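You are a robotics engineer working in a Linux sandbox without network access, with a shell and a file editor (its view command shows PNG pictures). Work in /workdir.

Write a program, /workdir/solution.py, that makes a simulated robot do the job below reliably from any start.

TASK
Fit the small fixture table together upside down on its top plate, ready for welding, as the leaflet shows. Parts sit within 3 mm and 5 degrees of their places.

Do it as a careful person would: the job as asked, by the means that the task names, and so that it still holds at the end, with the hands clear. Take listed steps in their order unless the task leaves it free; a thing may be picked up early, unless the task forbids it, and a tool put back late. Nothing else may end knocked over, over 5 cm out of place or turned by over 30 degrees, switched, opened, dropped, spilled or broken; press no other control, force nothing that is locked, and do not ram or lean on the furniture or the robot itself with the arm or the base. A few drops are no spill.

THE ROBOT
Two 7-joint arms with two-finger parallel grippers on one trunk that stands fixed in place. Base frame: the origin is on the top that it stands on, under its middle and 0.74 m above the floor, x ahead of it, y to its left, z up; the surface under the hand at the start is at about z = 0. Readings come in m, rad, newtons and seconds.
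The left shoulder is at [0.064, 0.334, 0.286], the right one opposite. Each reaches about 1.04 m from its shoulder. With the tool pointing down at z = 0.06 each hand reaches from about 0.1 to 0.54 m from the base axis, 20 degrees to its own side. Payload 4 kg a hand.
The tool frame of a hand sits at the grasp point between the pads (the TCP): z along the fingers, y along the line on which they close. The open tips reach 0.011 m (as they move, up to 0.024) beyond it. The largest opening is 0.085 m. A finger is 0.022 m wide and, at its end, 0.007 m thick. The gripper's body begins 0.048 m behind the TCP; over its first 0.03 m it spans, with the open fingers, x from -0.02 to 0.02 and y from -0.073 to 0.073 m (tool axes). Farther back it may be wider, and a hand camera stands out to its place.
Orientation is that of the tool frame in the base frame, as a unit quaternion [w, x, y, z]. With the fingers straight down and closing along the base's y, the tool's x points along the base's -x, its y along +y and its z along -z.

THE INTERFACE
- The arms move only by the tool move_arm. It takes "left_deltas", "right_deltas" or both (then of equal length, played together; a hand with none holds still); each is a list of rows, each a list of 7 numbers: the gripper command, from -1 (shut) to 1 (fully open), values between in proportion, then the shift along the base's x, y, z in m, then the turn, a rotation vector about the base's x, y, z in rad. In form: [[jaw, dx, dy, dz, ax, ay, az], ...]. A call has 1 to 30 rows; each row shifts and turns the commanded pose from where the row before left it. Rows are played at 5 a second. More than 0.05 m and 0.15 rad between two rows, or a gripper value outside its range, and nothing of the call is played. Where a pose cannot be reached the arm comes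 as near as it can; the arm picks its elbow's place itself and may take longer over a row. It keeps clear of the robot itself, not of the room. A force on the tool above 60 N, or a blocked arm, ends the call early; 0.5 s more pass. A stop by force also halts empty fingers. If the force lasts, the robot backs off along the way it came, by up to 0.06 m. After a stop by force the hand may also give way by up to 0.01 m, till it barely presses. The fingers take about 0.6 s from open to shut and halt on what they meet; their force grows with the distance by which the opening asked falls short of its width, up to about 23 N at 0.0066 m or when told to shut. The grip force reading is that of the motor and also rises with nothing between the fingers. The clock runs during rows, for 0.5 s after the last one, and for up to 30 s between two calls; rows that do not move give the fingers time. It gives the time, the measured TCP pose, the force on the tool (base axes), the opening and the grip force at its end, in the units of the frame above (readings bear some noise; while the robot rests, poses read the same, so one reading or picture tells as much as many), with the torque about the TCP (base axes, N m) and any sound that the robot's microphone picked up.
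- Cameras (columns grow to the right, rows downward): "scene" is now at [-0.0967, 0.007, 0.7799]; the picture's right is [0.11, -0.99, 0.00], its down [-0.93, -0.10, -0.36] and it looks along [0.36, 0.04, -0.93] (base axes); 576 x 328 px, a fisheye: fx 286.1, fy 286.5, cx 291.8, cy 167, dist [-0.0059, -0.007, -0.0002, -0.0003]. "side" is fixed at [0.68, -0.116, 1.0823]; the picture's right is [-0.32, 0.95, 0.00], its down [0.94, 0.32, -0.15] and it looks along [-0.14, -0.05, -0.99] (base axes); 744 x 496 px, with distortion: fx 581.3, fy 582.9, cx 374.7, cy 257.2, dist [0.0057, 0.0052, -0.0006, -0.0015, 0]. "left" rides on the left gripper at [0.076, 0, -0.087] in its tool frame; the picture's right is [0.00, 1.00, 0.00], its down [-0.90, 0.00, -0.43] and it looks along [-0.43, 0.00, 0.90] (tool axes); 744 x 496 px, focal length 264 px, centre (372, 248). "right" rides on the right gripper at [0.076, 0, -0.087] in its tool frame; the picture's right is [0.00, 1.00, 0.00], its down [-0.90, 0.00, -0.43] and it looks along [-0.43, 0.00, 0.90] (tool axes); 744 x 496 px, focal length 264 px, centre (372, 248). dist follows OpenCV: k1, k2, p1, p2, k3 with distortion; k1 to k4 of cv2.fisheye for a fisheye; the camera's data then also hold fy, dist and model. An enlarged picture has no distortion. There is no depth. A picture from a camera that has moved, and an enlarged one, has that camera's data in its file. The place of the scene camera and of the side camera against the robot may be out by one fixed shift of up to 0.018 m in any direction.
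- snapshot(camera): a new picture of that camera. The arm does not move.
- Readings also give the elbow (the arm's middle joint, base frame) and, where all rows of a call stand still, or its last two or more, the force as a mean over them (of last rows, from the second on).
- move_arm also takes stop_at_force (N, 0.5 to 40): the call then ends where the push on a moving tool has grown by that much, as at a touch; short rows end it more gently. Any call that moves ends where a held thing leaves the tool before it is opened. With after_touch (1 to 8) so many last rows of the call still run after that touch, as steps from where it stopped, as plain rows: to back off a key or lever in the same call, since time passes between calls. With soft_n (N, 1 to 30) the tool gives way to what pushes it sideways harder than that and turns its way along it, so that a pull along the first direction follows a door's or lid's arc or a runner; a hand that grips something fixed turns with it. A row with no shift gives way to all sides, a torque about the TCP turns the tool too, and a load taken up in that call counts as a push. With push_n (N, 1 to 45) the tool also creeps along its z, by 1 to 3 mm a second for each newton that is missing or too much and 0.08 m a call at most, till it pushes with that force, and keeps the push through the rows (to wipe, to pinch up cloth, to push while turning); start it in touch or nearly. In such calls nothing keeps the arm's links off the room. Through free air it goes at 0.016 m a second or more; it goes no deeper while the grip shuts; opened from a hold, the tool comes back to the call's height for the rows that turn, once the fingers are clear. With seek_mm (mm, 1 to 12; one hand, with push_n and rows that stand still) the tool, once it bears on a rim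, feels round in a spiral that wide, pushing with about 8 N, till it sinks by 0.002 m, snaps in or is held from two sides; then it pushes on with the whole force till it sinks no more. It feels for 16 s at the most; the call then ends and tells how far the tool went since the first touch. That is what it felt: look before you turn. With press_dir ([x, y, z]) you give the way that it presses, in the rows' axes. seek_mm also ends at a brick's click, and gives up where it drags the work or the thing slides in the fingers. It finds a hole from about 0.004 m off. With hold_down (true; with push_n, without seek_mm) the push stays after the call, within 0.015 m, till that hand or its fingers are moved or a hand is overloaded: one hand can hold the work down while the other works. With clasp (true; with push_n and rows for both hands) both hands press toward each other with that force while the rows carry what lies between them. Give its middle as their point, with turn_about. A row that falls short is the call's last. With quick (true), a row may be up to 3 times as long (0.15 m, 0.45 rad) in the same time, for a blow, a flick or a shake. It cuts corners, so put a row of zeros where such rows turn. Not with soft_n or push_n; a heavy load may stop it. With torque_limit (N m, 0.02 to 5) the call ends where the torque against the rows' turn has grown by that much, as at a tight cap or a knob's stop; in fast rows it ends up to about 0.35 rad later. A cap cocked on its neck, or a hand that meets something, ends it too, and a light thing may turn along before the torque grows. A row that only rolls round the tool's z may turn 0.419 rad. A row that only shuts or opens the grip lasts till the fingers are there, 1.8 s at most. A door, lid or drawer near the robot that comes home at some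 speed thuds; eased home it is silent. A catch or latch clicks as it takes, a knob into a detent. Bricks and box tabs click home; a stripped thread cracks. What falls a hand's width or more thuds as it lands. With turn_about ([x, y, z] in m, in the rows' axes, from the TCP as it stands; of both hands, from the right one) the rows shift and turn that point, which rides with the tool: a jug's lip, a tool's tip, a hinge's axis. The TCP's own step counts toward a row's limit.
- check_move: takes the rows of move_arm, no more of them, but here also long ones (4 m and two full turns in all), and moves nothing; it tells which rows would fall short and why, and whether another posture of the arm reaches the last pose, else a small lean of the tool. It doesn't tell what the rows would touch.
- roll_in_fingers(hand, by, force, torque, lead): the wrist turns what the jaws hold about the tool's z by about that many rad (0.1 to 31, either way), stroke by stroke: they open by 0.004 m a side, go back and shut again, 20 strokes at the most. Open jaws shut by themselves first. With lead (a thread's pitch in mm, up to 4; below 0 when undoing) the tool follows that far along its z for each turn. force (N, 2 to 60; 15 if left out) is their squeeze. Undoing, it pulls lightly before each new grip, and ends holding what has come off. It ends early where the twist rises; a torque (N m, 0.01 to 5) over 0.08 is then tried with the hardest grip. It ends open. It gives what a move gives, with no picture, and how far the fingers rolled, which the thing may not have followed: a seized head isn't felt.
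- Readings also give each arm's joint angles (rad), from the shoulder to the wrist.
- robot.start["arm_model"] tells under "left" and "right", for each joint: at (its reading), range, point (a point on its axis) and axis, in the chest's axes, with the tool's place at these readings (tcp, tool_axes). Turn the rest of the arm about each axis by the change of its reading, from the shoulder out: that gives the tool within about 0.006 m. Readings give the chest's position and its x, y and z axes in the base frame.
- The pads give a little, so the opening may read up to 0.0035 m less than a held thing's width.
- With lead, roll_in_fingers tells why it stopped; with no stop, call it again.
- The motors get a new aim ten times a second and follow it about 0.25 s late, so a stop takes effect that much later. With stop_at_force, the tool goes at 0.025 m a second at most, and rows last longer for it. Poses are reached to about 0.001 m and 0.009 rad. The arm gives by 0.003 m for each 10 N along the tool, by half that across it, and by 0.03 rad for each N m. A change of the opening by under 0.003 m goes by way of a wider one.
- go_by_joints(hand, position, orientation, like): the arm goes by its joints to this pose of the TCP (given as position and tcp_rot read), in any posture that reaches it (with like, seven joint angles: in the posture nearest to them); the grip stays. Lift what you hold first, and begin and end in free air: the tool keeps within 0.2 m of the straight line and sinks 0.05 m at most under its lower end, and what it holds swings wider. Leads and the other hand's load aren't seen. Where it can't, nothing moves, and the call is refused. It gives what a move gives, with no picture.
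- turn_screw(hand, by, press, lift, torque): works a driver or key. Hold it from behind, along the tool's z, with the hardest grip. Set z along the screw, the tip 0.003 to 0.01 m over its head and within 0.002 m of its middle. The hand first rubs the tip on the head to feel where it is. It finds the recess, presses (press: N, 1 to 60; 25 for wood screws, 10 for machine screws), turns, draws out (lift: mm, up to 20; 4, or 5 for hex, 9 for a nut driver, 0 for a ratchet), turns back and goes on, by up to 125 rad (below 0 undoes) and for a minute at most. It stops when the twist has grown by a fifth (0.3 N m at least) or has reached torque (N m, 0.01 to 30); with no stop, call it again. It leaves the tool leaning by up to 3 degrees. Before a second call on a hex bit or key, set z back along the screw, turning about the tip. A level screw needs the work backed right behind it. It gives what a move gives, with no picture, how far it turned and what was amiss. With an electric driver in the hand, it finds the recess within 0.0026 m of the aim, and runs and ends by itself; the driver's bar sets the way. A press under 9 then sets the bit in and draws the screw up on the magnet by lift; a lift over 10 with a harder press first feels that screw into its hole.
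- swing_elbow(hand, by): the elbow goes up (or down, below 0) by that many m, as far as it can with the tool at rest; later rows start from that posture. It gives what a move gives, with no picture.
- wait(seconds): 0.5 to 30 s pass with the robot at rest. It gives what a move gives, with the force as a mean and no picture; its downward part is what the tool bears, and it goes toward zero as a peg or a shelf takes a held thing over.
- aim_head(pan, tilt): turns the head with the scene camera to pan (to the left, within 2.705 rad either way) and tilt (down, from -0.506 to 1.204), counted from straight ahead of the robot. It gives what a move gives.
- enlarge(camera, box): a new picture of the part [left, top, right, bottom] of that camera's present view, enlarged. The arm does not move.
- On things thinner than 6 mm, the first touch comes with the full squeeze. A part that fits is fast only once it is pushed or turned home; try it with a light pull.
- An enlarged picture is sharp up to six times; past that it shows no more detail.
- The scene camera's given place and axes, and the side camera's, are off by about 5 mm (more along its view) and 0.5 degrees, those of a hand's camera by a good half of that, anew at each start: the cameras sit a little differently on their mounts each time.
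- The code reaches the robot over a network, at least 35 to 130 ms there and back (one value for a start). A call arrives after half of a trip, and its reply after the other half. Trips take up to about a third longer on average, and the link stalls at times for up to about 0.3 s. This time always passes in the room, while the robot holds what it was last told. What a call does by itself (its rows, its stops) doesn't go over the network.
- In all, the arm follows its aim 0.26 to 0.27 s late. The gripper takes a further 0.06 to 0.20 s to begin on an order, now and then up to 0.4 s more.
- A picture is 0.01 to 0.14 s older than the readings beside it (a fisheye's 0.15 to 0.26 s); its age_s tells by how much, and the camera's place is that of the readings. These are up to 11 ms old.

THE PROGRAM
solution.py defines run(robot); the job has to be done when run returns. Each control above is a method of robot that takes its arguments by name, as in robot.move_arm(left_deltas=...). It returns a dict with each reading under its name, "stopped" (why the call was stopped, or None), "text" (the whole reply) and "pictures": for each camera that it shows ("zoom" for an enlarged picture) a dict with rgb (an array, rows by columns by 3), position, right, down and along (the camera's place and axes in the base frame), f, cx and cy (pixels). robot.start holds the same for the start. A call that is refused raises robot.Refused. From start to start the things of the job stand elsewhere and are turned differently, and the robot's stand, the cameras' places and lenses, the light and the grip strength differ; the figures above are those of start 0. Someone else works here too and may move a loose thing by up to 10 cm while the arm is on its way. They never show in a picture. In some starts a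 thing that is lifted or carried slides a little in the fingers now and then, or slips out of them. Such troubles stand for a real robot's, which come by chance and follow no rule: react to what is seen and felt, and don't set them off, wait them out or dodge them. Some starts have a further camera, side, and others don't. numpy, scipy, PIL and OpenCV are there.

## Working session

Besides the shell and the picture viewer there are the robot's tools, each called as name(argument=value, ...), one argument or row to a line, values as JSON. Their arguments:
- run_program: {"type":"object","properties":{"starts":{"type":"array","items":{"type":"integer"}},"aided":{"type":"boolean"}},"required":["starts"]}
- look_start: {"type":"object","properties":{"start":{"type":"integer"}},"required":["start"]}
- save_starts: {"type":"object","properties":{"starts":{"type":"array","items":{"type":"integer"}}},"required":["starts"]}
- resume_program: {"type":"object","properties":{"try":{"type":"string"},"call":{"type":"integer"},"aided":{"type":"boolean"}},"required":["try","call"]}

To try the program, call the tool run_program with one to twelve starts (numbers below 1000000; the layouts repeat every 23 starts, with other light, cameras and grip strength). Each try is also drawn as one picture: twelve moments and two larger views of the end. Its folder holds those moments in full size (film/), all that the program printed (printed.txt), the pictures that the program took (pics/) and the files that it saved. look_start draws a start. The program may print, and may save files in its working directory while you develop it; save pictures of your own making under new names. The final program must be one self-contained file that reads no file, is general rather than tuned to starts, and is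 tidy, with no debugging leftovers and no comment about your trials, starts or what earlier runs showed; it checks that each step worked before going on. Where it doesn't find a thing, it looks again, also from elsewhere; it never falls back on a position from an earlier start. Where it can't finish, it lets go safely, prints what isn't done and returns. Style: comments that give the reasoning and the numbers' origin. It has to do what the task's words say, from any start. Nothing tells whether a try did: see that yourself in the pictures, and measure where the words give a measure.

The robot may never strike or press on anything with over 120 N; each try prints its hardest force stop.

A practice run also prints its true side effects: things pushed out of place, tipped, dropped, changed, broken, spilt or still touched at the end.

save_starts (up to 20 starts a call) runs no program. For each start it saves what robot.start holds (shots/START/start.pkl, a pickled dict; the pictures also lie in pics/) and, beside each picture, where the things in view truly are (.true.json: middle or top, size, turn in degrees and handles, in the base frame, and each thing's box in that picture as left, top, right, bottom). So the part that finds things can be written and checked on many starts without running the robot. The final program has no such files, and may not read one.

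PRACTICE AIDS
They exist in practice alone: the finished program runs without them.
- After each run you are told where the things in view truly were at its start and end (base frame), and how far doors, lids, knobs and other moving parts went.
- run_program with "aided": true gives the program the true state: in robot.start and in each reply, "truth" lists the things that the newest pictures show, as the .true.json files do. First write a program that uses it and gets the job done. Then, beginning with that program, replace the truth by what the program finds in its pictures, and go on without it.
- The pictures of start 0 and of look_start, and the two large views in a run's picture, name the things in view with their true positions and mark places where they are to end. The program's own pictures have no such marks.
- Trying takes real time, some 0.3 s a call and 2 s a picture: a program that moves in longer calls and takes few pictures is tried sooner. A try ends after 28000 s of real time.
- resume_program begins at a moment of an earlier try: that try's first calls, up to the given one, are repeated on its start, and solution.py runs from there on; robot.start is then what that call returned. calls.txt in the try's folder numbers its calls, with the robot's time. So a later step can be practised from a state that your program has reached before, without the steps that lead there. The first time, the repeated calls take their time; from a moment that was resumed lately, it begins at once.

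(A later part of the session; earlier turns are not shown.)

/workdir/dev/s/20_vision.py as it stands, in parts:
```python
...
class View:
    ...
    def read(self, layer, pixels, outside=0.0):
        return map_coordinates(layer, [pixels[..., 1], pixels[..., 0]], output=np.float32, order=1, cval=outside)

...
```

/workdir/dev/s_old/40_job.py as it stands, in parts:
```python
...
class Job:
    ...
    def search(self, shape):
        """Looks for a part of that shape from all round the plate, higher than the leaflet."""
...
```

View /tmp/o.png

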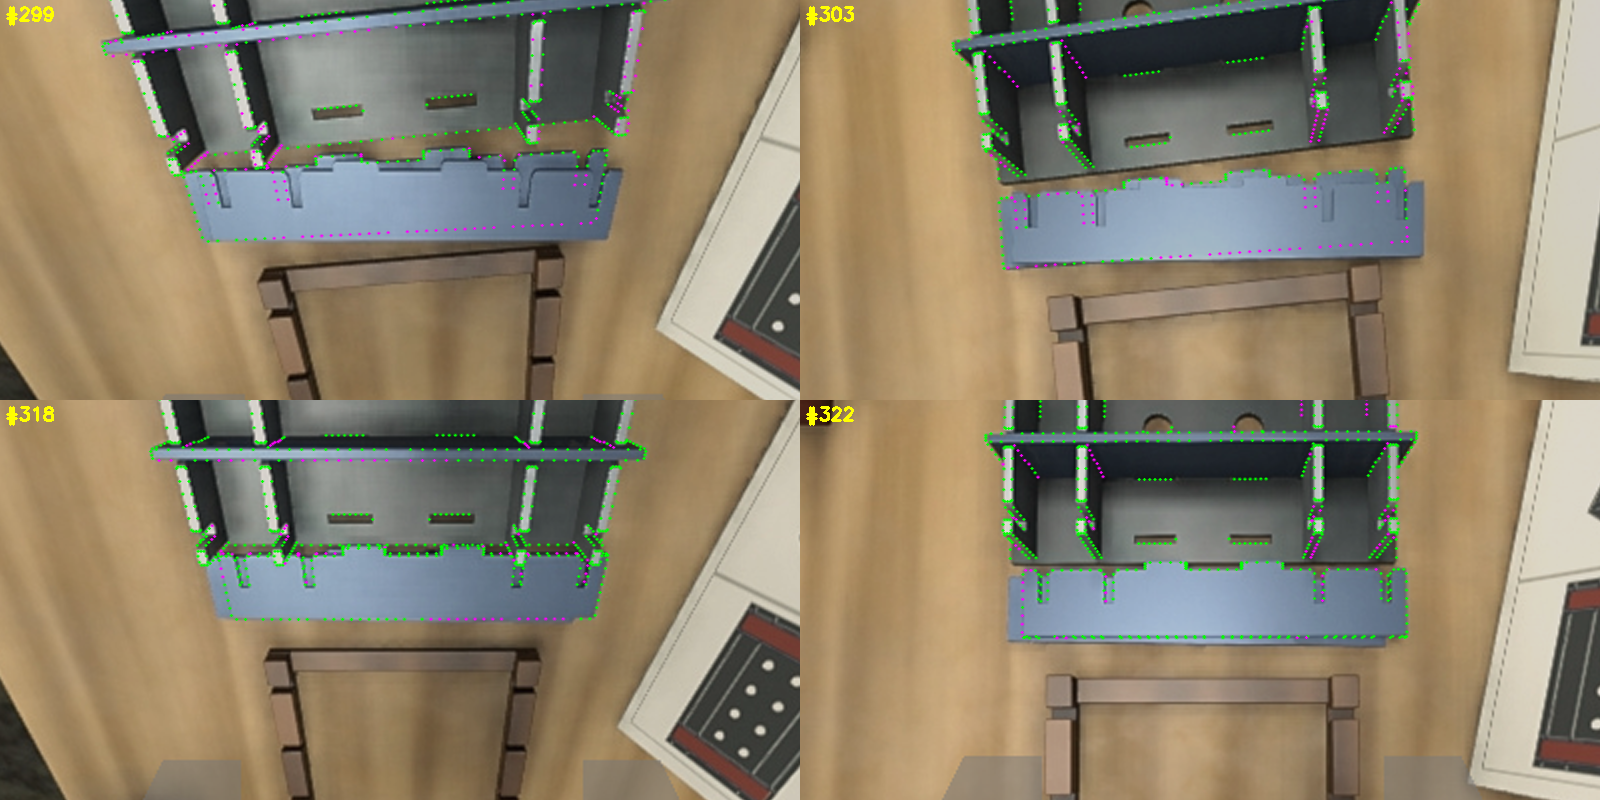

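```bash
cd /workdir && python - <<'P'
import glob,re
for f in sorted(glob.glob('runs/02[6-9]*/trace.txt')):
    L=open(f).read().split('\n')
    for i,l in enumerate(L):
        if '> pick' in l and '[side' in l and 'rib' in l:
            nxt=[x for x in L[i+1:i+8]]
            mv=next((x for x in nxt if 'stop_at_force' in x),'')
            res=next((x for x in nxt if '< pick' in x or '! pick' in x),'')
            print(f[5:16], re.search(r'(long|short) rib@\((.*?)\)',l).group(0)[:52], re.search(r'cost \S+ tool-tilt \d+',l).group(0), re.sub(' +',' ',mv.split('pos-aim')[-1])[:52], re.sub(' +',' ',res.split('pick')[-1])[:34])
P
```

```text
026_start16 long rib@(0.5778 0.2036 0.0100 y53.6 t92) cost 0.00 tool-tilt 4  [0. 0.4 5.4] z 29.8 F [0.2 0.1 0.2] o 44.0 stopped   True vs truth [ 0.3 -0.5 -0.2] ya
026_start16 long rib@(0.4502 0.1724 0.0070 y-0.0 t90) cost 0.00 tool-tilt 0  [-0.6 -2.7 5.5] z 27.0 F [-0.2 0.6 1.8] o 44.2 stop  True vs truth [0.3 0. 0.2] yaw -0
026_start16 long rib@(0.4524 0.1244 0.0070 y-0.4 t90) cost 0.00 tool-tilt 0  [-0.4 0.2 5.5] z 27.0 F [-0. 0.4 1.5] o 44.0 stoppe  True vs truth [-0.8 -0.4 0.5] yaw
026_start16 long rib@(0.4505 0.1230 0.0070 y0.8 t90) cost 0.00 tool-tilt 0  [ 0.4 -1. 5.1] z 26.6 F [-0.1 0.5 0.5] o 44.6 stopp  True vs truth [-0.1 -0.7 0.3] yaw
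026_start18 long rib@(0.4619 0.1632 0.0137 y150.9 t89) cost 0.00 tool-tilt 3  [0.8 0.2 3.7] z 32.0 F [-0.9 0.5 0.7] o 44.2 stoppe  True vs truth [0.1 0. 0.1] yaw -0
026_start18 long rib@(0.5768 0.1217 0.0149 y161.4 t90) cost 0.00 tool-tilt 3  [-1.1 -1. 0.3] z 29.7 F [ 0.1 0.1 -0.4] o 44.6   True vs truth [ 0.2 0. -0.8] yaw 
026_start18 long rib@(0.4498 0.1257 0.0070 y0.4 t90) cost 0.00 tool-tilt 0  [-0.2 0.1 5.4] z 26.9 F [-0.5 -0.2 2.1] o 44.3 stop  True vs truth [-0.6 0.1 -0.2] yaw
026_start18 long rib@(0.4510 0.1308 0.0101 y-179.0 t100) cost 1.00 tool-tilt 4  [-0.1 -2.7 37. ] z 61.2 F [-0.1 0. 0.6] o 44.1 stop  False None
026_start18 long rib@(0.2857 -0.0320 0.0020 y0.8 t90) cost 0.00 tool-tilt 0  [-0.4 -1.2 5.7] z 22.2 F [0.8 0.7 1.2] o 44.2 stopp  True vs truth [0.8 0.6 0.1] yaw -
026_start26 long rib@(0.5565 0.1447 0.0070 y90.3 t90) cost 0.00 tool-tilt 0  [-0.6 0.1 5.3] z 26.8 F [ 0.6 -0.4 1.1] o 44.7 stop  True vs truth [ 0.1 0.8 21.5] yaw
026_start26 long rib@(0.5565 0.1455 0.0070 y90.3 t90) cost 0.00 tool-tilt 0  [ 0.7 -0.6 5.5] z 27.0 F [-0.4 -0.5 1.2] o 43.8 sto  True vs truth [-0.3 -0.5 -0.1] ya
026_start26 long rib@(0.4528 0.1508 0.0069 y1.0 t90) cost 0.00 tool-tilt 0  [ 0.7 -1.3 5.6] z 27.0 F [-0.3 0.5 0.9] o 43.9 stop  Dropped() 
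026_start26 long rib@(0.4527 0.1511 0.0069 y0.6 t90) cost 0.00 tool-tilt 0  [-1.8 -0.4 5.7] z 27.1 F [1.4 0.5 1.7] o 44.4 stopp  True vs truth [-0.2 0.2 -0.5] yaw
026_start26 long rib@(0.4528 0.1523 0.0069 y-0.0 t90) cost 0.00 tool-tilt 0  [-0.3 0.8 5.6] z 27.1 F [-0.2 -0.6 0.8] o 44.4 stop  True vs truth [ 0.4 -0.5 -0.3] ya
026_start26 long rib@(0.4502 0.1262 0.0070 y-0.9 t90) cost 0.00 tool-tilt 0  [-0.4 1.6 5.6] z 27.1 F [-0.4 0.1 1.3] o 44.4 stopp  True vs truth [ 0.4 -0.3 22.2] ya
026_start26 long rib@(0.4504 0.1257 0.0070 y-0.7 t90) cost 0.00 tool-tilt 0  [-0. -0.4 5.3] z 26.8 F [-0.2 0.5 1.3] o 44.4 stopp  True vs truth [ 0.3 -0.2 -0.6] ya
026_start26 long rib@(0.4505 0.1164 0.0069 y179.3 t90) cost 0.00 tool-tilt 0  [ 1. -0.3 5.5] z 26.9 F [-0.3 0.1 0.3] o 43.8 stopp  True vs truth [-0.1 -0.2 0.6] yaw
026_start26 long rib@(0.4506 0.1163 0.0071 y0.2 t90) cost 0.00 tool-tilt 0  [-0.1 0.8 5.4] z 27.0 F [-0.3 0.2 1.8] o 44.5 stopp  True vs truth [-0. -0.6 -0.3] yaw
026_start26 long rib@(0.4505 0.1233 0.0070 y-0.5 t90) cost 0.00 tool-tilt 0  [-0.4 1.1 5.4] z 26.9 F [-1. 1.8 1. ] o 44.6 stoppe  True vs truth [ 0.2 -0.7 -0. ] ya
026_start26 long rib@(0.4503 0.0969 0.0070 y178.5 t90) cost 0.00 tool-tilt 0  [-0.5 -0.3 5.7] z 27.2 F [0.3 0.3 1.3] o 43.8 stopp  True vs truth [ 0.3 -0.2 0.2] yaw
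026_start26 long rib@(0.4518 0.1209 0.0070 y-0.6 t90) cost 0.00 tool-tilt 0  [ 0.9 -0.1 5.4] z 26.9 F [-0.2 1.2 1.4] o 44.0 stop  True vs truth [0.1 0.3 0.2] yaw 0
026_start26 long rib@(0.4505 0.1002 0.0070 y-0.6 t90) cost 0.00 tool-tilt 0  [-0. 0.9 5.3] z 26.8 F [-0.4 0.1 1.4] o 44.3 stoppe  True vs truth [ 0.3 -0.3 0.1] yaw
026_start27 long rib@(0.6461 0.1113 0.0302 y133.5 t96) cost 0.00 tool-tilt 9  [-0.3 -0.1 -2.5] z 41.9 F [ 0.6 -0.5 0. ] o 44.6   True vs truth [-0. -0.1 0. ] yaw 
026_start27 long rib@(0.6580 0.1225 0.0075 y53.1 t90) cost 2.60 tool-tilt 13  [-1.6 -1.3 5.9] z 27.7 F [ 0.4 -1. 1.9] o 44.4 stop  True vs truth [-0. 0.4 0.2] yaw 0
026_start27 long rib@(0.2691 0.0095 0.0020 y179.9 t90) cost 0.00 tool-tilt 0  [ 0.9 -1.7 5.4] z 21.9 F [0.2 1.1 1.3] o 44.3 stopp  True vs truth [ 0. -0.3 0.3] yaw 
026_start27 long rib@(0.2904 -0.0679 0.0020 y-145.0 t90) cost 1.20 tool-tilt 0  [ 0.9 -1.2 5.4] z 21.9 F [-0. -1.6 0.4] o 43.9 stop  True vs truth [ 0.4 0.1 -0.6] yaw
026_start27 long rib@(0.2569 -0.0593 0.0020 y-149.4 t90) cost 0.00 tool-tilt 0  [-0.7 0.4 5.3] z 21.8 F [ 0. -0.7 0.7] o 44.8 stopp  True vs truth [ 1. -0.2 -0.2] yaw
026_start29 long rib@(0.5674 0.2251 0.0303 y27.2 t104) cost 0.00 tool-tilt 16  [ 0. -2.6 0.7] z 44.5 F [-0.1 0.4 0.5] o 43.7   True vs truth [-0.1 -0.3 -0.6] ya
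026_start29 long rib@(0.4494 0.0892 0.0069 y-178.6 t90) cost 0.00 tool-tilt 0  [-1.2 1.4 5.4] z 26.9 F [-1. 0.5 1. ] o 44.2 stoppe  True vs truth [-0. -0. 0.2] yaw 0
026_start29 long rib@(0.4535 0.1095 0.0069 y1.4 t90) cost 0.00 tool-tilt 0  [-0.2 0.6 5.5] z 27.0 F [-0.2 0.4 1.1] o 44.0 stopp  True vs truth [ 0. -0.1 -0.2] yaw
026_start29 long rib@(0.4521 0.0806 0.0069 y0.5 t90) cost 0.00 tool-tilt 0  [-1. 0.6 5.5] z 26.9 F [ 0.3 -0.1 0.6] o 44.9 stopp  True vs truth [ 0.5 -0.2 -0.6] ya
026_start29 long rib@(0.4489 0.0615 0.0069 y2.4 t90) cost 0.00 tool-tilt 0  [-0.6 -1.3 5.5] z 26.9 F [0. 0.2 1.5] o 43.8 stoppe  True vs truth [ 0.3 -0.6 -0.3] ya
026_start29 long rib@(0.4509 0.0907 0.0069 y2.9 t90) cost 0.00 tool-tilt 0  [ 0.7 -0.6 5.5] z 26.9 F [-0.7 0.1 0.8] o 43.8 stop  True vs truth [ 0.1 -0.1 -0.5] ya
026_start29 long rib@(0.4490 0.0614 0.0068 y2.2 t90) cost 0.00 tool-tilt 0  [0.6 0.8 5.7] z 27.0 F [0.4 1.5 1.4] o 44.3 stopped  True vs truth [ 0.9 -0.5 0.2] yaw
026_start29 long rib@(0.4484 0.0443 0.0069 y3.3 t90) cost 0.00 tool-tilt 0  [ 0.3 -1.6 5.5] z 27.0 F [-0.2 0.3 1. ] o 44.6 stop  True vs truth [ 0.4 -0.2 0.4] yaw
026_start29 long rib@(0.4470 0.0741 0.0069 y3.2 t90) cost 0.00 tool-tilt 0  [ 0.8 -0.3 5.5] z 27.0 F [-1.5 0.4 0.3] o 44.6 stop  True vs truth [ 0.4 0.1 -0.2] yaw
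026_start29 long rib@(0.4522 0.0461 0.0069 y2.1 t90) cost 0.00 tool-tilt 0  [0.2 0.3 5.6] z 27.0 F [-0.4 1.4 1.3] o 44.4 stoppe  True vs truth [ 0.6 -0.7 -0.5] ya
026_start34 long rib@(0.5818 0.1975 0.0161 y42.7 t93) cost 0.00 tool-tilt 5  [ 1. 1.9 -0.3] z 30.2 F [0.1 0. 0. ] o 44.0   True vs truth [ 0.7 0.1 -0.1] yaw
026_start34 long rib@(0.4486 0.1333 0.0067 y-0.0 t90) cost 0.00 tool-tilt 0  [-0.9 -0.1 5.7] z 26.9 F [0.5 0.8 0.9] o 43.9 stopp  True vs truth [-0.4 -0.4 -0.7] ya
026_start34 long rib@(0.2712 0.0079 0.0020 y-178.8 t90) cost 0.00 tool-tilt 0  [-0. 0.5 5.7] z 22.2 F [0.2 0.1 1.2] o 43.5 stopped  True vs truth [-0.3 -0.5 -0.2] ya
026_start34 long rib@(0.4501 0.1344 0.0067 y0.3 t90) cost 0.00 tool-tilt 0  [0.8 0.5 5.9] z 27.1 F [-0.4 0.3 1.2] o 44.0 stoppe  True vs truth [-0.1 -0.7 0. ] yaw
026_start34 long rib@(0.2769 0.0082 0.0020 y-179.1 t90) cost 0.00 tool-tilt 0  [ 1.5 -0.3 5.6] z 22.1 F [0.1 0.7 1.6] o 44.2 stopp  True vs truth [-0.1 -0.2 0.5] yaw
026_start34 long rib@(0.4503 0.1516 0.0067 y0.2 t90) cost 0.00 tool-tilt 0  [ 0.2 -1.1 5.8] z 27.0 F [-0.5 1.1 1.9] o 44.4 stop  True vs truth [ 0.2 0.1 -0.6] yaw
026_start34 long rib@(0.4506 0.1125 0.0068 y1.0 t90) cost 0.00 tool-tilt 0  [ 0.8 -0.2 5.6] z 26.9 F [-0.5 -0.1 0.2] o 44.3 sto  True vs truth [ 0.3 -0.3 -0. ] ya
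026_start34 long rib@(0.4558 0.1149 0.0068 y1.7 t90) cost 0.00 tool-tilt 0  [1.3 1.4 5.6] z 26.9 F [-0.1 0.4 1. ] o 44.4 stoppe  True vs truth [-0.4 0. -0.7] yaw 
026_start34 long rib@(0.4506 0.1117 0.0068 y-178.8 t90) cost 0.00 tool-tilt 0  [0.9 0.1 5.4] z 26.7 F [0.6 0.7 0.3] o 44.8 stopped  True vs truth [ 0.3 -0.3 0.2] yaw
026_start35 long rib@(0.5988 0.1355 0.0071 y91.3 t90) cost 0.00 tool-tilt 0  [-1.3 -0.7 5.3] z 26.9 F [-0. -0.8 0.8] o 44.7 stop  True vs truth [ 0.1 -0.3 0.3] yaw
026_start35 long rib@(0.5600 0.1327 0.0071 y108.6 t90) cost 0.00 tool-tilt 0  [-1.3 -1.8 5.3] z 26.9 F [-0.7 -0.8 0.7] o 44.4 sto  Dropped() 
026_start35 long rib@(0.5606 0.1334 0.0071 y108.2 t90) cost 0.00 tool-tilt 0  [-1.3 -0.8 5.3] z 26.9 F [ 0.5 -0.3 0.1] o 44.3 sto  True vs truth [-0.1 -0.6 0.2] yaw
026_start35 long rib@(0.5133 0.1366 0.0071 y136.7 t90) cost 0.00 tool-tilt 0  [-0.3 1.4 5.2] z 26.8 F [-0.5 -0.6 0.1] o 44.4 stop  True vs truth [-0.9 0.1 0.4] yaw 
026_start35 long rib@(0.4502 0.1234 0.0072 y1.0 t90) cost 0.00 tool-tilt 0  [ 0.6 -0.9 5. ] z 26.7 F [-1.7 0. 0.7] o 44.7 stopp  True vs truth [ 0.2 -0.6 0.8] yaw
026_start35 long rib@(0.4490 0.0948 0.0070 y1.7 t90) cost 0.00 tool-tilt 0  [-2.5 -1.7 5.4] z 26.9 F [ 0.4 -0.1 1.1] o 44.0 sto  True vs truth [-0.3 -0.8 0.2] yaw
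026_start35 long rib@(0.4522 0.1198 0.0070 y0.7 t90) cost 0.00 tool-tilt 0  [1.4 1. 5.4] z 26.9 F [-0.4 0.4 0.3] o 44.5 stopped  Dropped() 
026_start35 long rib@(0.4523 0.1197 0.0070 y1.0 t90) cost 0.00 tool-tilt 0  [0.7 1.5 5.6] z 27.1 F [-0.5 0.1 0.3] o 43.9 stoppe  True vs truth [-0.4 -0.3 -0.6] ya
026_start35 long rib@(0.4498 0.0923 0.0070 y2.7 t90) cost 0.00 tool-tilt 0  [ 1.1 -1.2 5.3] z 26.9 F [0.5 0.2 1. ] o 44.0 stopp  True vs truth [ 1.2 -0. 0.4] yaw 
026_start35 long rib@(0.4482 0.1124 0.0071 y2.1 t90) cost 0.00 tool-tilt 0  [-1.3 2.8 5.4] z 27.0 F [-0.2 0.3 0.9] o 44.0 stopp  True vs truth [-0.7 -0. 0.6] yaw 
026_start35 long rib@(0.4529 0.1194 0.0071 y0.5 t90) cost 0.00 tool-tilt 0  [0.9 2.2 5.3] z 26.9 F [0.1 0.8 1.2] o 44.5 stopped  True vs truth [-0.6 -0.2 0.5] yaw
026_start35 long rib@(0.4477 0.1169 0.0071 y178.9 t90) cost 0.00 tool-tilt 0  [1.7 0.8 5.3] z 26.9 F [-0.5 -0.1 0.9] o 43.9 stopp  True vs truth [-0.9 -0.1 0.3] yaw
026_start35 long rib@(0.4485 0.1105 0.0071 y1.8 t90) cost 0.00 tool-tilt 0  [-2.9 1.9 5.5] z 27.1 F [-0.4 0.2 2. ] o 44.3 stopp  True vs truth [-0.8 0.4 0.1] yaw 
026_start35 long rib@(0.4505 0.1206 0.0071 y2.2 t90) cost 0.00 tool-tilt 0  [-2.2 1.6 5.5] z 27.1 F [0.4 0.8 0.3] o 44.1 stoppe  True vs truth [-0.4 -0.3 0.4] yaw
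026_start35 long rib@(0.4523 0.0914 0.0071 y1.8 t90) cost 0.00 tool-tilt 0  [-4.4 0.3 5.2] z 26.8 F [-1. 0. 0.4] o 44.7 stopped  True vs truth [-0.2 -0.5 -0.2] ya
026_start35 long rib@(0.4488 0.1204 0.0071 y2.4 t90) cost 0.00 tool-tilt 0  [-0.4 1.4 5.1] z 26.7 F [-0.2 -0.1 1. ] o 44.8 stop  True vs truth [ 0.1 -0.2 -0. ] ya
026_start9/ long rib@(0.4559 0.1566 0.0271 y131.3 t98) cost 0.00 tool-tilt 12  [-0.2 0.2 2.5] z 43.5 F [ 0.2 -0.1 0.7] o 44.0   True vs truth [-0.2 0.3 -0.1] yaw
026_start9/ long rib@(0.4535 0.1251 0.0071 y0.0 t90) cost 0.00 tool-tilt 0  [-1.1 -0.6 5.2] z 26.8 F [0.1 0.6 1.8] o 44.2 stopp  True vs truth [ 0.1 -0.1 0.5] yaw
026_start9/ long rib@(0.4534 0.1516 0.0071 y-0.4 t90) cost 0.00 tool-tilt 0  [1. 0.8 5.3] z 26.9 F [-0.9 0.6 -0.1] o 44.4 stoppe  True vs truth [ 0.2 0.2 -0.3] yaw
027_start16 long rib@(0.6244 0.1853 0.0146 y37.2 t93) cost 0.00 tool-tilt 4  [-0.4 1. -0.2] z 28.7 F [-0.2 -0.1 -0.7] o 44.6   True vs truth [ 0.2 0.7 -0.8] yaw
027_start16 long rib@(0.4507 0.1356 0.0071 y-0.1 t90) cost 0.00 tool-tilt 0  [-0.4 -1.4 5.2] z 26.8 F [-0.1 0.8 1.6] o 44.2 stop  True vs truth [-0.7 0.4 0.5] yaw 
027_start16 long rib@(0.4616 0.2123 0.0071 y-0.3 t90) cost 0.00 tool-tilt 0  [1.6 2.6 5.5] z 27.1 F [0.1 0.2 0.3] o 44.2 stopped  True vs truth [ 0.4 -0.5 -0.3] ya
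027_start16 long rib@(0.4508 0.1333 0.0070 y-180.0 t90) cost 0.00 tool-tilt 0  [0.4 1.1 5.8] z 27.3 F [-0.1 0. 1.6] o 43.5 stopped  True vs truth [ 0.4 -0.4 0.3] yaw
027_start18 long rib@(0.5762 0.1062 0.0137 y152.0 t66) cost 2.00 tool-tilt 13  [ 2.5 -0.7 7.6] z 36.3 F [-0.4 -0.2 0.5] o 45.1 sto  Dropped() 
027_start18 long rib@(0.5773 0.1069 0.0107 y151.2 t76) cost 2.20 tool-tilt 9  [-0. -1.5 5.9] z 31.9 F [-1. 0.8 0.8] o 41.2 stoppe  True vs truth [-0.6 -1. -1.6] yaw
027_start18 long rib@(0.5779 0.1065 0.0111 y151.1 t74) cost 2.20 tool-tilt 10  [2.4 1.9 5. ] z 31.4 F [-1. 0.4 0.8] o 41.5 stopped  True vs truth [-0.4 -0.7 -1.2] ya
027_start18 long rib@(0.4482 0.1353 0.0071 y-0.1 t90) cost 0.00 tool-tilt 0  [-1.2 1.5 5.4] z 27.0 F [-0.3 -0.1 0.5] o 44.4 stop  True vs truth [ 0.3 -0.6 0.4] yaw
027_start18 short rib@(0.2660 0.1106 0.0020 y90.7 t90) cost 1.20 tool-tilt 0  [-0.6 -2.3 5.5] z 22.5 F [ 0.4 -0.8 0.6] o 41.6 sto  True vs truth [ 0.3 0. -0.5] yaw 
027_start27 long rib@(0.7036 0.1104 0.0200 y89.7 t90) cost 0.00 tool-tilt 0  [ 0.9 -0.3 0.2] z 34.7 F [ 0.6 0.5 -0.2] o 44.2   True vs truth [-0.3 -0.7 -0.3] ya
027_start27 long rib@(0.7314 0.1722 0.0200 y-83.1 t90) cost 0.00 tool-tilt 0  [ 1.1 -0.6 -1.7] z 32.8 F [-0.2 0.3 0.6] o 44.2   True vs truth [-1. 0.4 0.2] yaw -
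027_start27 long rib@(0.4609 0.1849 0.0068 y170.2 t90) cost 0.00 tool-tilt 0  [-0.1 2.2 5.5] z 26.8 F [-1. -0.6 1. ] o 43.9 stopp  True vs truth [ 0.4 0.1 -0.4] yaw
027_start27 long rib@(0.4491 0.1358 0.0068 y179.9 t90) cost 0.00 tool-tilt 0  [1.2 0.8 5.7] z 27.0 F [ 0.1 -0.2 0.4] o 44.4 stopp  True vs truth [ 0.1 0.1 -0.2] yaw
027_start29 long rib@(0.5382 0.2339 0.0219 y16.6 t141) cost 3.20 tool-tilt 40  [1. 3.8 2.8] z 34.4 F [-0.3 1.8 1.2] o 44.5 stopped  True vs truth [ 0.1 0.5 -1.6] yaw
027_start29 long rib@(0.4516 0.1318 0.0069 y180.0 t90) cost 0.00 tool-tilt 0  [-1.3 -0.7 5.7] z 27.1 F [-0.7 0.2 1. ] o 44.1 stop  True vs truth [ 0.6 -0.2 -0.8] ya
027_start29 short rib@(0.2690 0.1188 0.0020 y-88.8 t90) cost 1.20 tool-tilt 0  [0.4 1.1 8.7] z 25.7 F [ 0.7 0.1 -0.4] o 41.7 stopp  False None
027_start29 short rib@(0.2692 0.1188 0.0020 y-88.8 t90) cost 1.20 tool-tilt 0  [-0. 0.6 5.3] z 22.3 F [-0.5 0. 0.5] o 41.1 stopped  True vs truth [ 1.2 -0.3 -0.7] ya
027_start31 long rib@(0.4470 0.2407 0.0069 y-179.8 t90) cost 0.00 tool-tilt 0  [ 1.9 -0.4 5.5] z 26.9 F [0.1 0.5 1.9] o 44.5 stopp  True vs truth [-0.5 0.6 -0.2] yaw
027_start31 long rib@(0.4970 0.2033 0.0406 y92.4 t88) cost 1.20 tool-tilt 2  [-0.3 0.1 0.1] z 54.5 F [0.1 0.7 0.3] o 43.9   True vs truth [ 0.5 -0.8 -0.9] ya
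027_start34 long rib@(0.4555 0.0989 0.0071 y2.0 t90) cost 0.00 tool-tilt 0  [ 0.3 -0.6 5.3] z 26.9 F [-0.3 -0.5 1.7] o 44.3 sto  True vs truth [-0.5 0.2 -0.4] yaw
027_start34 long rib@(0.4518 0.1456 0.0069 y179.7 t90) cost 0.00 tool-tilt 0  [-0.4 -1.4 5.4] z 26.8 F [0.3 0.7 1.3] o 44.2 stopp  True vs truth [-0.5 0.7 -0.2] yaw
027_start34 long rib@(0.4500 0.1346 0.0070 y-0.3 t90) cost 0.00 tool-tilt 0  [-0.7 -1. 5.4] z 26.9 F [-0.8 -0.5 1. ] o 44.1 stop  True vs truth [ 0.2 0.3 -0.2] yaw
027_start35 long rib@(0.5992 0.1382 0.0070 y90.3 t90) cost 0.00 tool-tilt 0  [-0.5 -1.6 5.5] z 27.0 F [1.1 0.2 0.8] o 45.1 stopp  True vs truth [-0.3 -0.1 0.2] yaw
027_start35 long rib@(0.4502 0.1337 0.0071 y0.0 t90) cost 0.00 tool-tilt 0  [-0.7 0.6 5.3] z 26.9 F [-0.5 -0.2 2.9] o 43.9 stop  True vs truth [-0.5 -0.2 -0.3] ya
027_start35 long rib@(0.6268 0.1746 0.0020 y90.9 t90) cost 1.20 tool-tilt 0  [-0.2 -0.8 5.3] z 22.3 F [ 0.3 -0.6 0.8] o 41.0 sto  True vs truth [ 0.1 -0.1 -0.3] ya
027_start9/ long rib@(0.4890 0.1292 0.0069 y90.4 t90) cost 0.00 tool-tilt 0  [ 0.9 -0. 5.6] z 27.0 F [0. 0.4 1. ] o 43.9 stopped  True vs truth [ 0.5 -0. -0.4] yaw
027_start9/ long rib@(0.4507 0.1322 0.0068 y-0.2 t90) cost 0.00 tool-tilt 0  [ 1. -1.2 5.7] z 27.0 F [-0.3 0.9 1.3] o 44.0 stopp  True vs truth [-0.5 -0.6 -0.7] ya
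027_start9/ long rib@(0.5435 0.2712 0.0051 y14.2 t93) cost 0.00 tool-tilt 3  [-2.6 0.1 4. ] z 23.4 F [ 0.4 -0. 0.7] o 44.4 stopp  True vs truth [0.6 0.1 0.2] yaw 0
027_start9/ long rib@(0.4507 0.1033 0.0070 y0.9 t90) cost 0.00 tool-tilt 0  [-0.8 1.5 5.5] z 27.0 F [-0.3 0.2 1.5] o 44.0 stopp  True vs truth [0.5 0.2 0.3] yaw 0
027_start9/ long rib@(0.4515 0.1047 0.0070 y178.4 t90) cost 0.00 tool-tilt 0  [-0.1 1.3 5.4] z 26.9 F [-0.3 0.2 1.3] o 44.7 stopp  True vs truth [-0.6 -0.6 0. ] yaw
027_start9/ long rib@(0.4530 0.1032 0.0070 y178.4 t90) cost 1.20 tool-tilt 0  [-1.8 1.1 5.4] z 27.4 F [0.6 0.6 1.2] o 40.8 stoppe  True vs truth [-0.4 -0.9 -0.1] ya
027_start9/ long rib@(0.4513 0.1059 0.0070 y178.8 t90) cost 0.00 tool-tilt 0  [ 1.8 -0.2 5.7] z 27.2 F [-0.1 1.4 1.5] o 44.6 stop  True vs truth [ 0.1 -0. -0.4] yaw
028_start39 long rib@(0.6793 0.1931 0.0156 y69.5 t90) cost 0.00 tool-tilt 4  [-1.3 -2.3 -0.4] z 29.7 F [-0. -0.4 -0.5] o 43.8   True 
028_start39 short rib@(0.2716 0.1267 0.0020 y91.7 t90) cost 1.20 tool-tilt 0  [ 0.1 -1.9 5.3] z 22.3 F [ 0.9 -1. 2. ] o 41.6 stop  True 
028_start42 long rib@(0.4543 0.1790 0.0068 y-0.5 t90) cost 0.00 tool-tilt 0  [-1. -0.3 5.7] z 27.0 F [-0.4 -0.5 1.4] o 44.5 stop  True 
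029_start16 long rib@(0.6178 0.0817 0.0254 y121.5 t98) cost 2.40 tool-tilt 12  [1. 1.1 8.3] z 43.8 F [-0.7 -0.4 -0.7] o 40.6 stopp  False None
029_start16 long rib@(0.6185 0.0814 0.0245 y121.9 t94) cost 1.20 tool-tilt 9  [-0.3 -0.1 2.4] z 36.7 F [-0.1 0.3 -1.2] o 43.9   True vs truth [ 0.4 -0.4 -0.6] ya
029_start16 long rib@(0.4501 0.1367 0.0069 y-0.2 t90) cost 0.00 tool-tilt 0  [0.4 0.8 5.4] z 26.9 F [-0.1 -1. 0.7] o 44.2 stoppe  True vs truth [ 0.1 0.2 -0.3] yaw
029_start16 long rib@(0.6726 0.1538 0.0148 y115.2 t91) cost 0.00 tool-tilt 5  [-0.2 -1.1 0.2] z 29.4 F [-0.5 -0.1 0.3] o 43.8   True vs truth [ 1.3 -0.1 0.4] yaw
029_start18 long rib@(0.5827 0.1063 0.0140 y149.5 t66) cost 2.00 tool-tilt 13  [ 1.3 -1.7 3.5] z 32.4 F [-0.4 0.5 1.3] o 44.5 stop  True vs truth [0.4 0.5 0.4] yaw 0
029_start18 short rib@(0.2681 0.1322 0.0020 y89.5 t90) cost 1.20 tool-tilt 0  [-0.8 -0.9 5.2] z 22.2 F [-0.6 0.3 1. ] o 41.2 stop  True vs truth [-0.4 0. 0.1] yaw -
029_start27 long rib@(0.7143 0.1095 0.0181 y94.3 t89) cost 0.00 tool-tilt 6  [-0.9 -0.2 2.2] z 34.7 F [-0.3 0. 0.4] o 43.5   True vs truth [ 0.3 -0.1 0.3] yaw
029_start27 long rib@(0.7095 0.1236 0.0200 y100.2 t90) cost 0.00 tool-tilt 0  [-1. 0.9 1.7] z 36.2 F [ 0. 0.2 -1.1] o 44.3   True vs truth [-0.1 0.2 0.8] yaw 
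029_start29 long rib@(0.5603 0.2126 0.0335 y25.3 t102) cost 0.00 tool-tilt 13  [1.9 0.5 1.1] z 48.3 F [-0.4 -0.7 0. ] o 44.2   True vs truth [-0. -0.4 -0.9] yaw
029_start29 long rib@(0.4503 0.1317 0.0068 y-0.0 t90) cost 0.00 tool-tilt 0  [ 1.1 -1. 5.6] z 27.0 F [-0. 0.5 0.6] o 44.1 stoppe  True vs truth [ 0.3 -0.7 0.2] yaw
029_start29 short rib@(0.5739 0.1371 0.0426 y89.9 t90) cost 0.00 tool-tilt 0  [-0.1 1. 4.7] z 61.9 F [ 0.7 -0.8 -0.5] o 44.1 stop  True vs truth [ 0.9 -0.5 0.1] yaw
029_start31 short rib@(0.2699 0.1315 0.0060 y85.1 t90) cost 0.00 tool-tilt 0  [ 1.2 -2.6 7.1] z 27.6 F [-1.4 0.8 1.9] o 43.9 stop  Dropped() 
029_start34 long rib@(0.6972 0.1693 0.0200 y89.2 t90) cost 0.00 tool-tilt 0  [-1.5 0.9 -0. ] z 34.5 F [ 0.6 0.4 -0.8] o 44.3   True vs truth [0.5 0.2 0.1] yaw -
029_start9/ long rib@(0.6007 0.1068 0.0233 y135.6 t97) cost 1.20 tool-tilt 10  [ 0.9 1.6 -1.5] z 39.8 F [ 0.2 -0.4 -0.4] o 44.2   True vs truth [ 0.3 -0.1 -0.5] ya
029_start9/ long rib@(0.4502 0.1339 0.0068 y0.0 t90) cost 0.00 tool-tilt 0  [ 0.6 -1.1 5.6] z 26.9 F [0.8 0.6 1.7] o 44.0 stopp  True vs truth [ 0.1 0.1 -0.1] yaw
```

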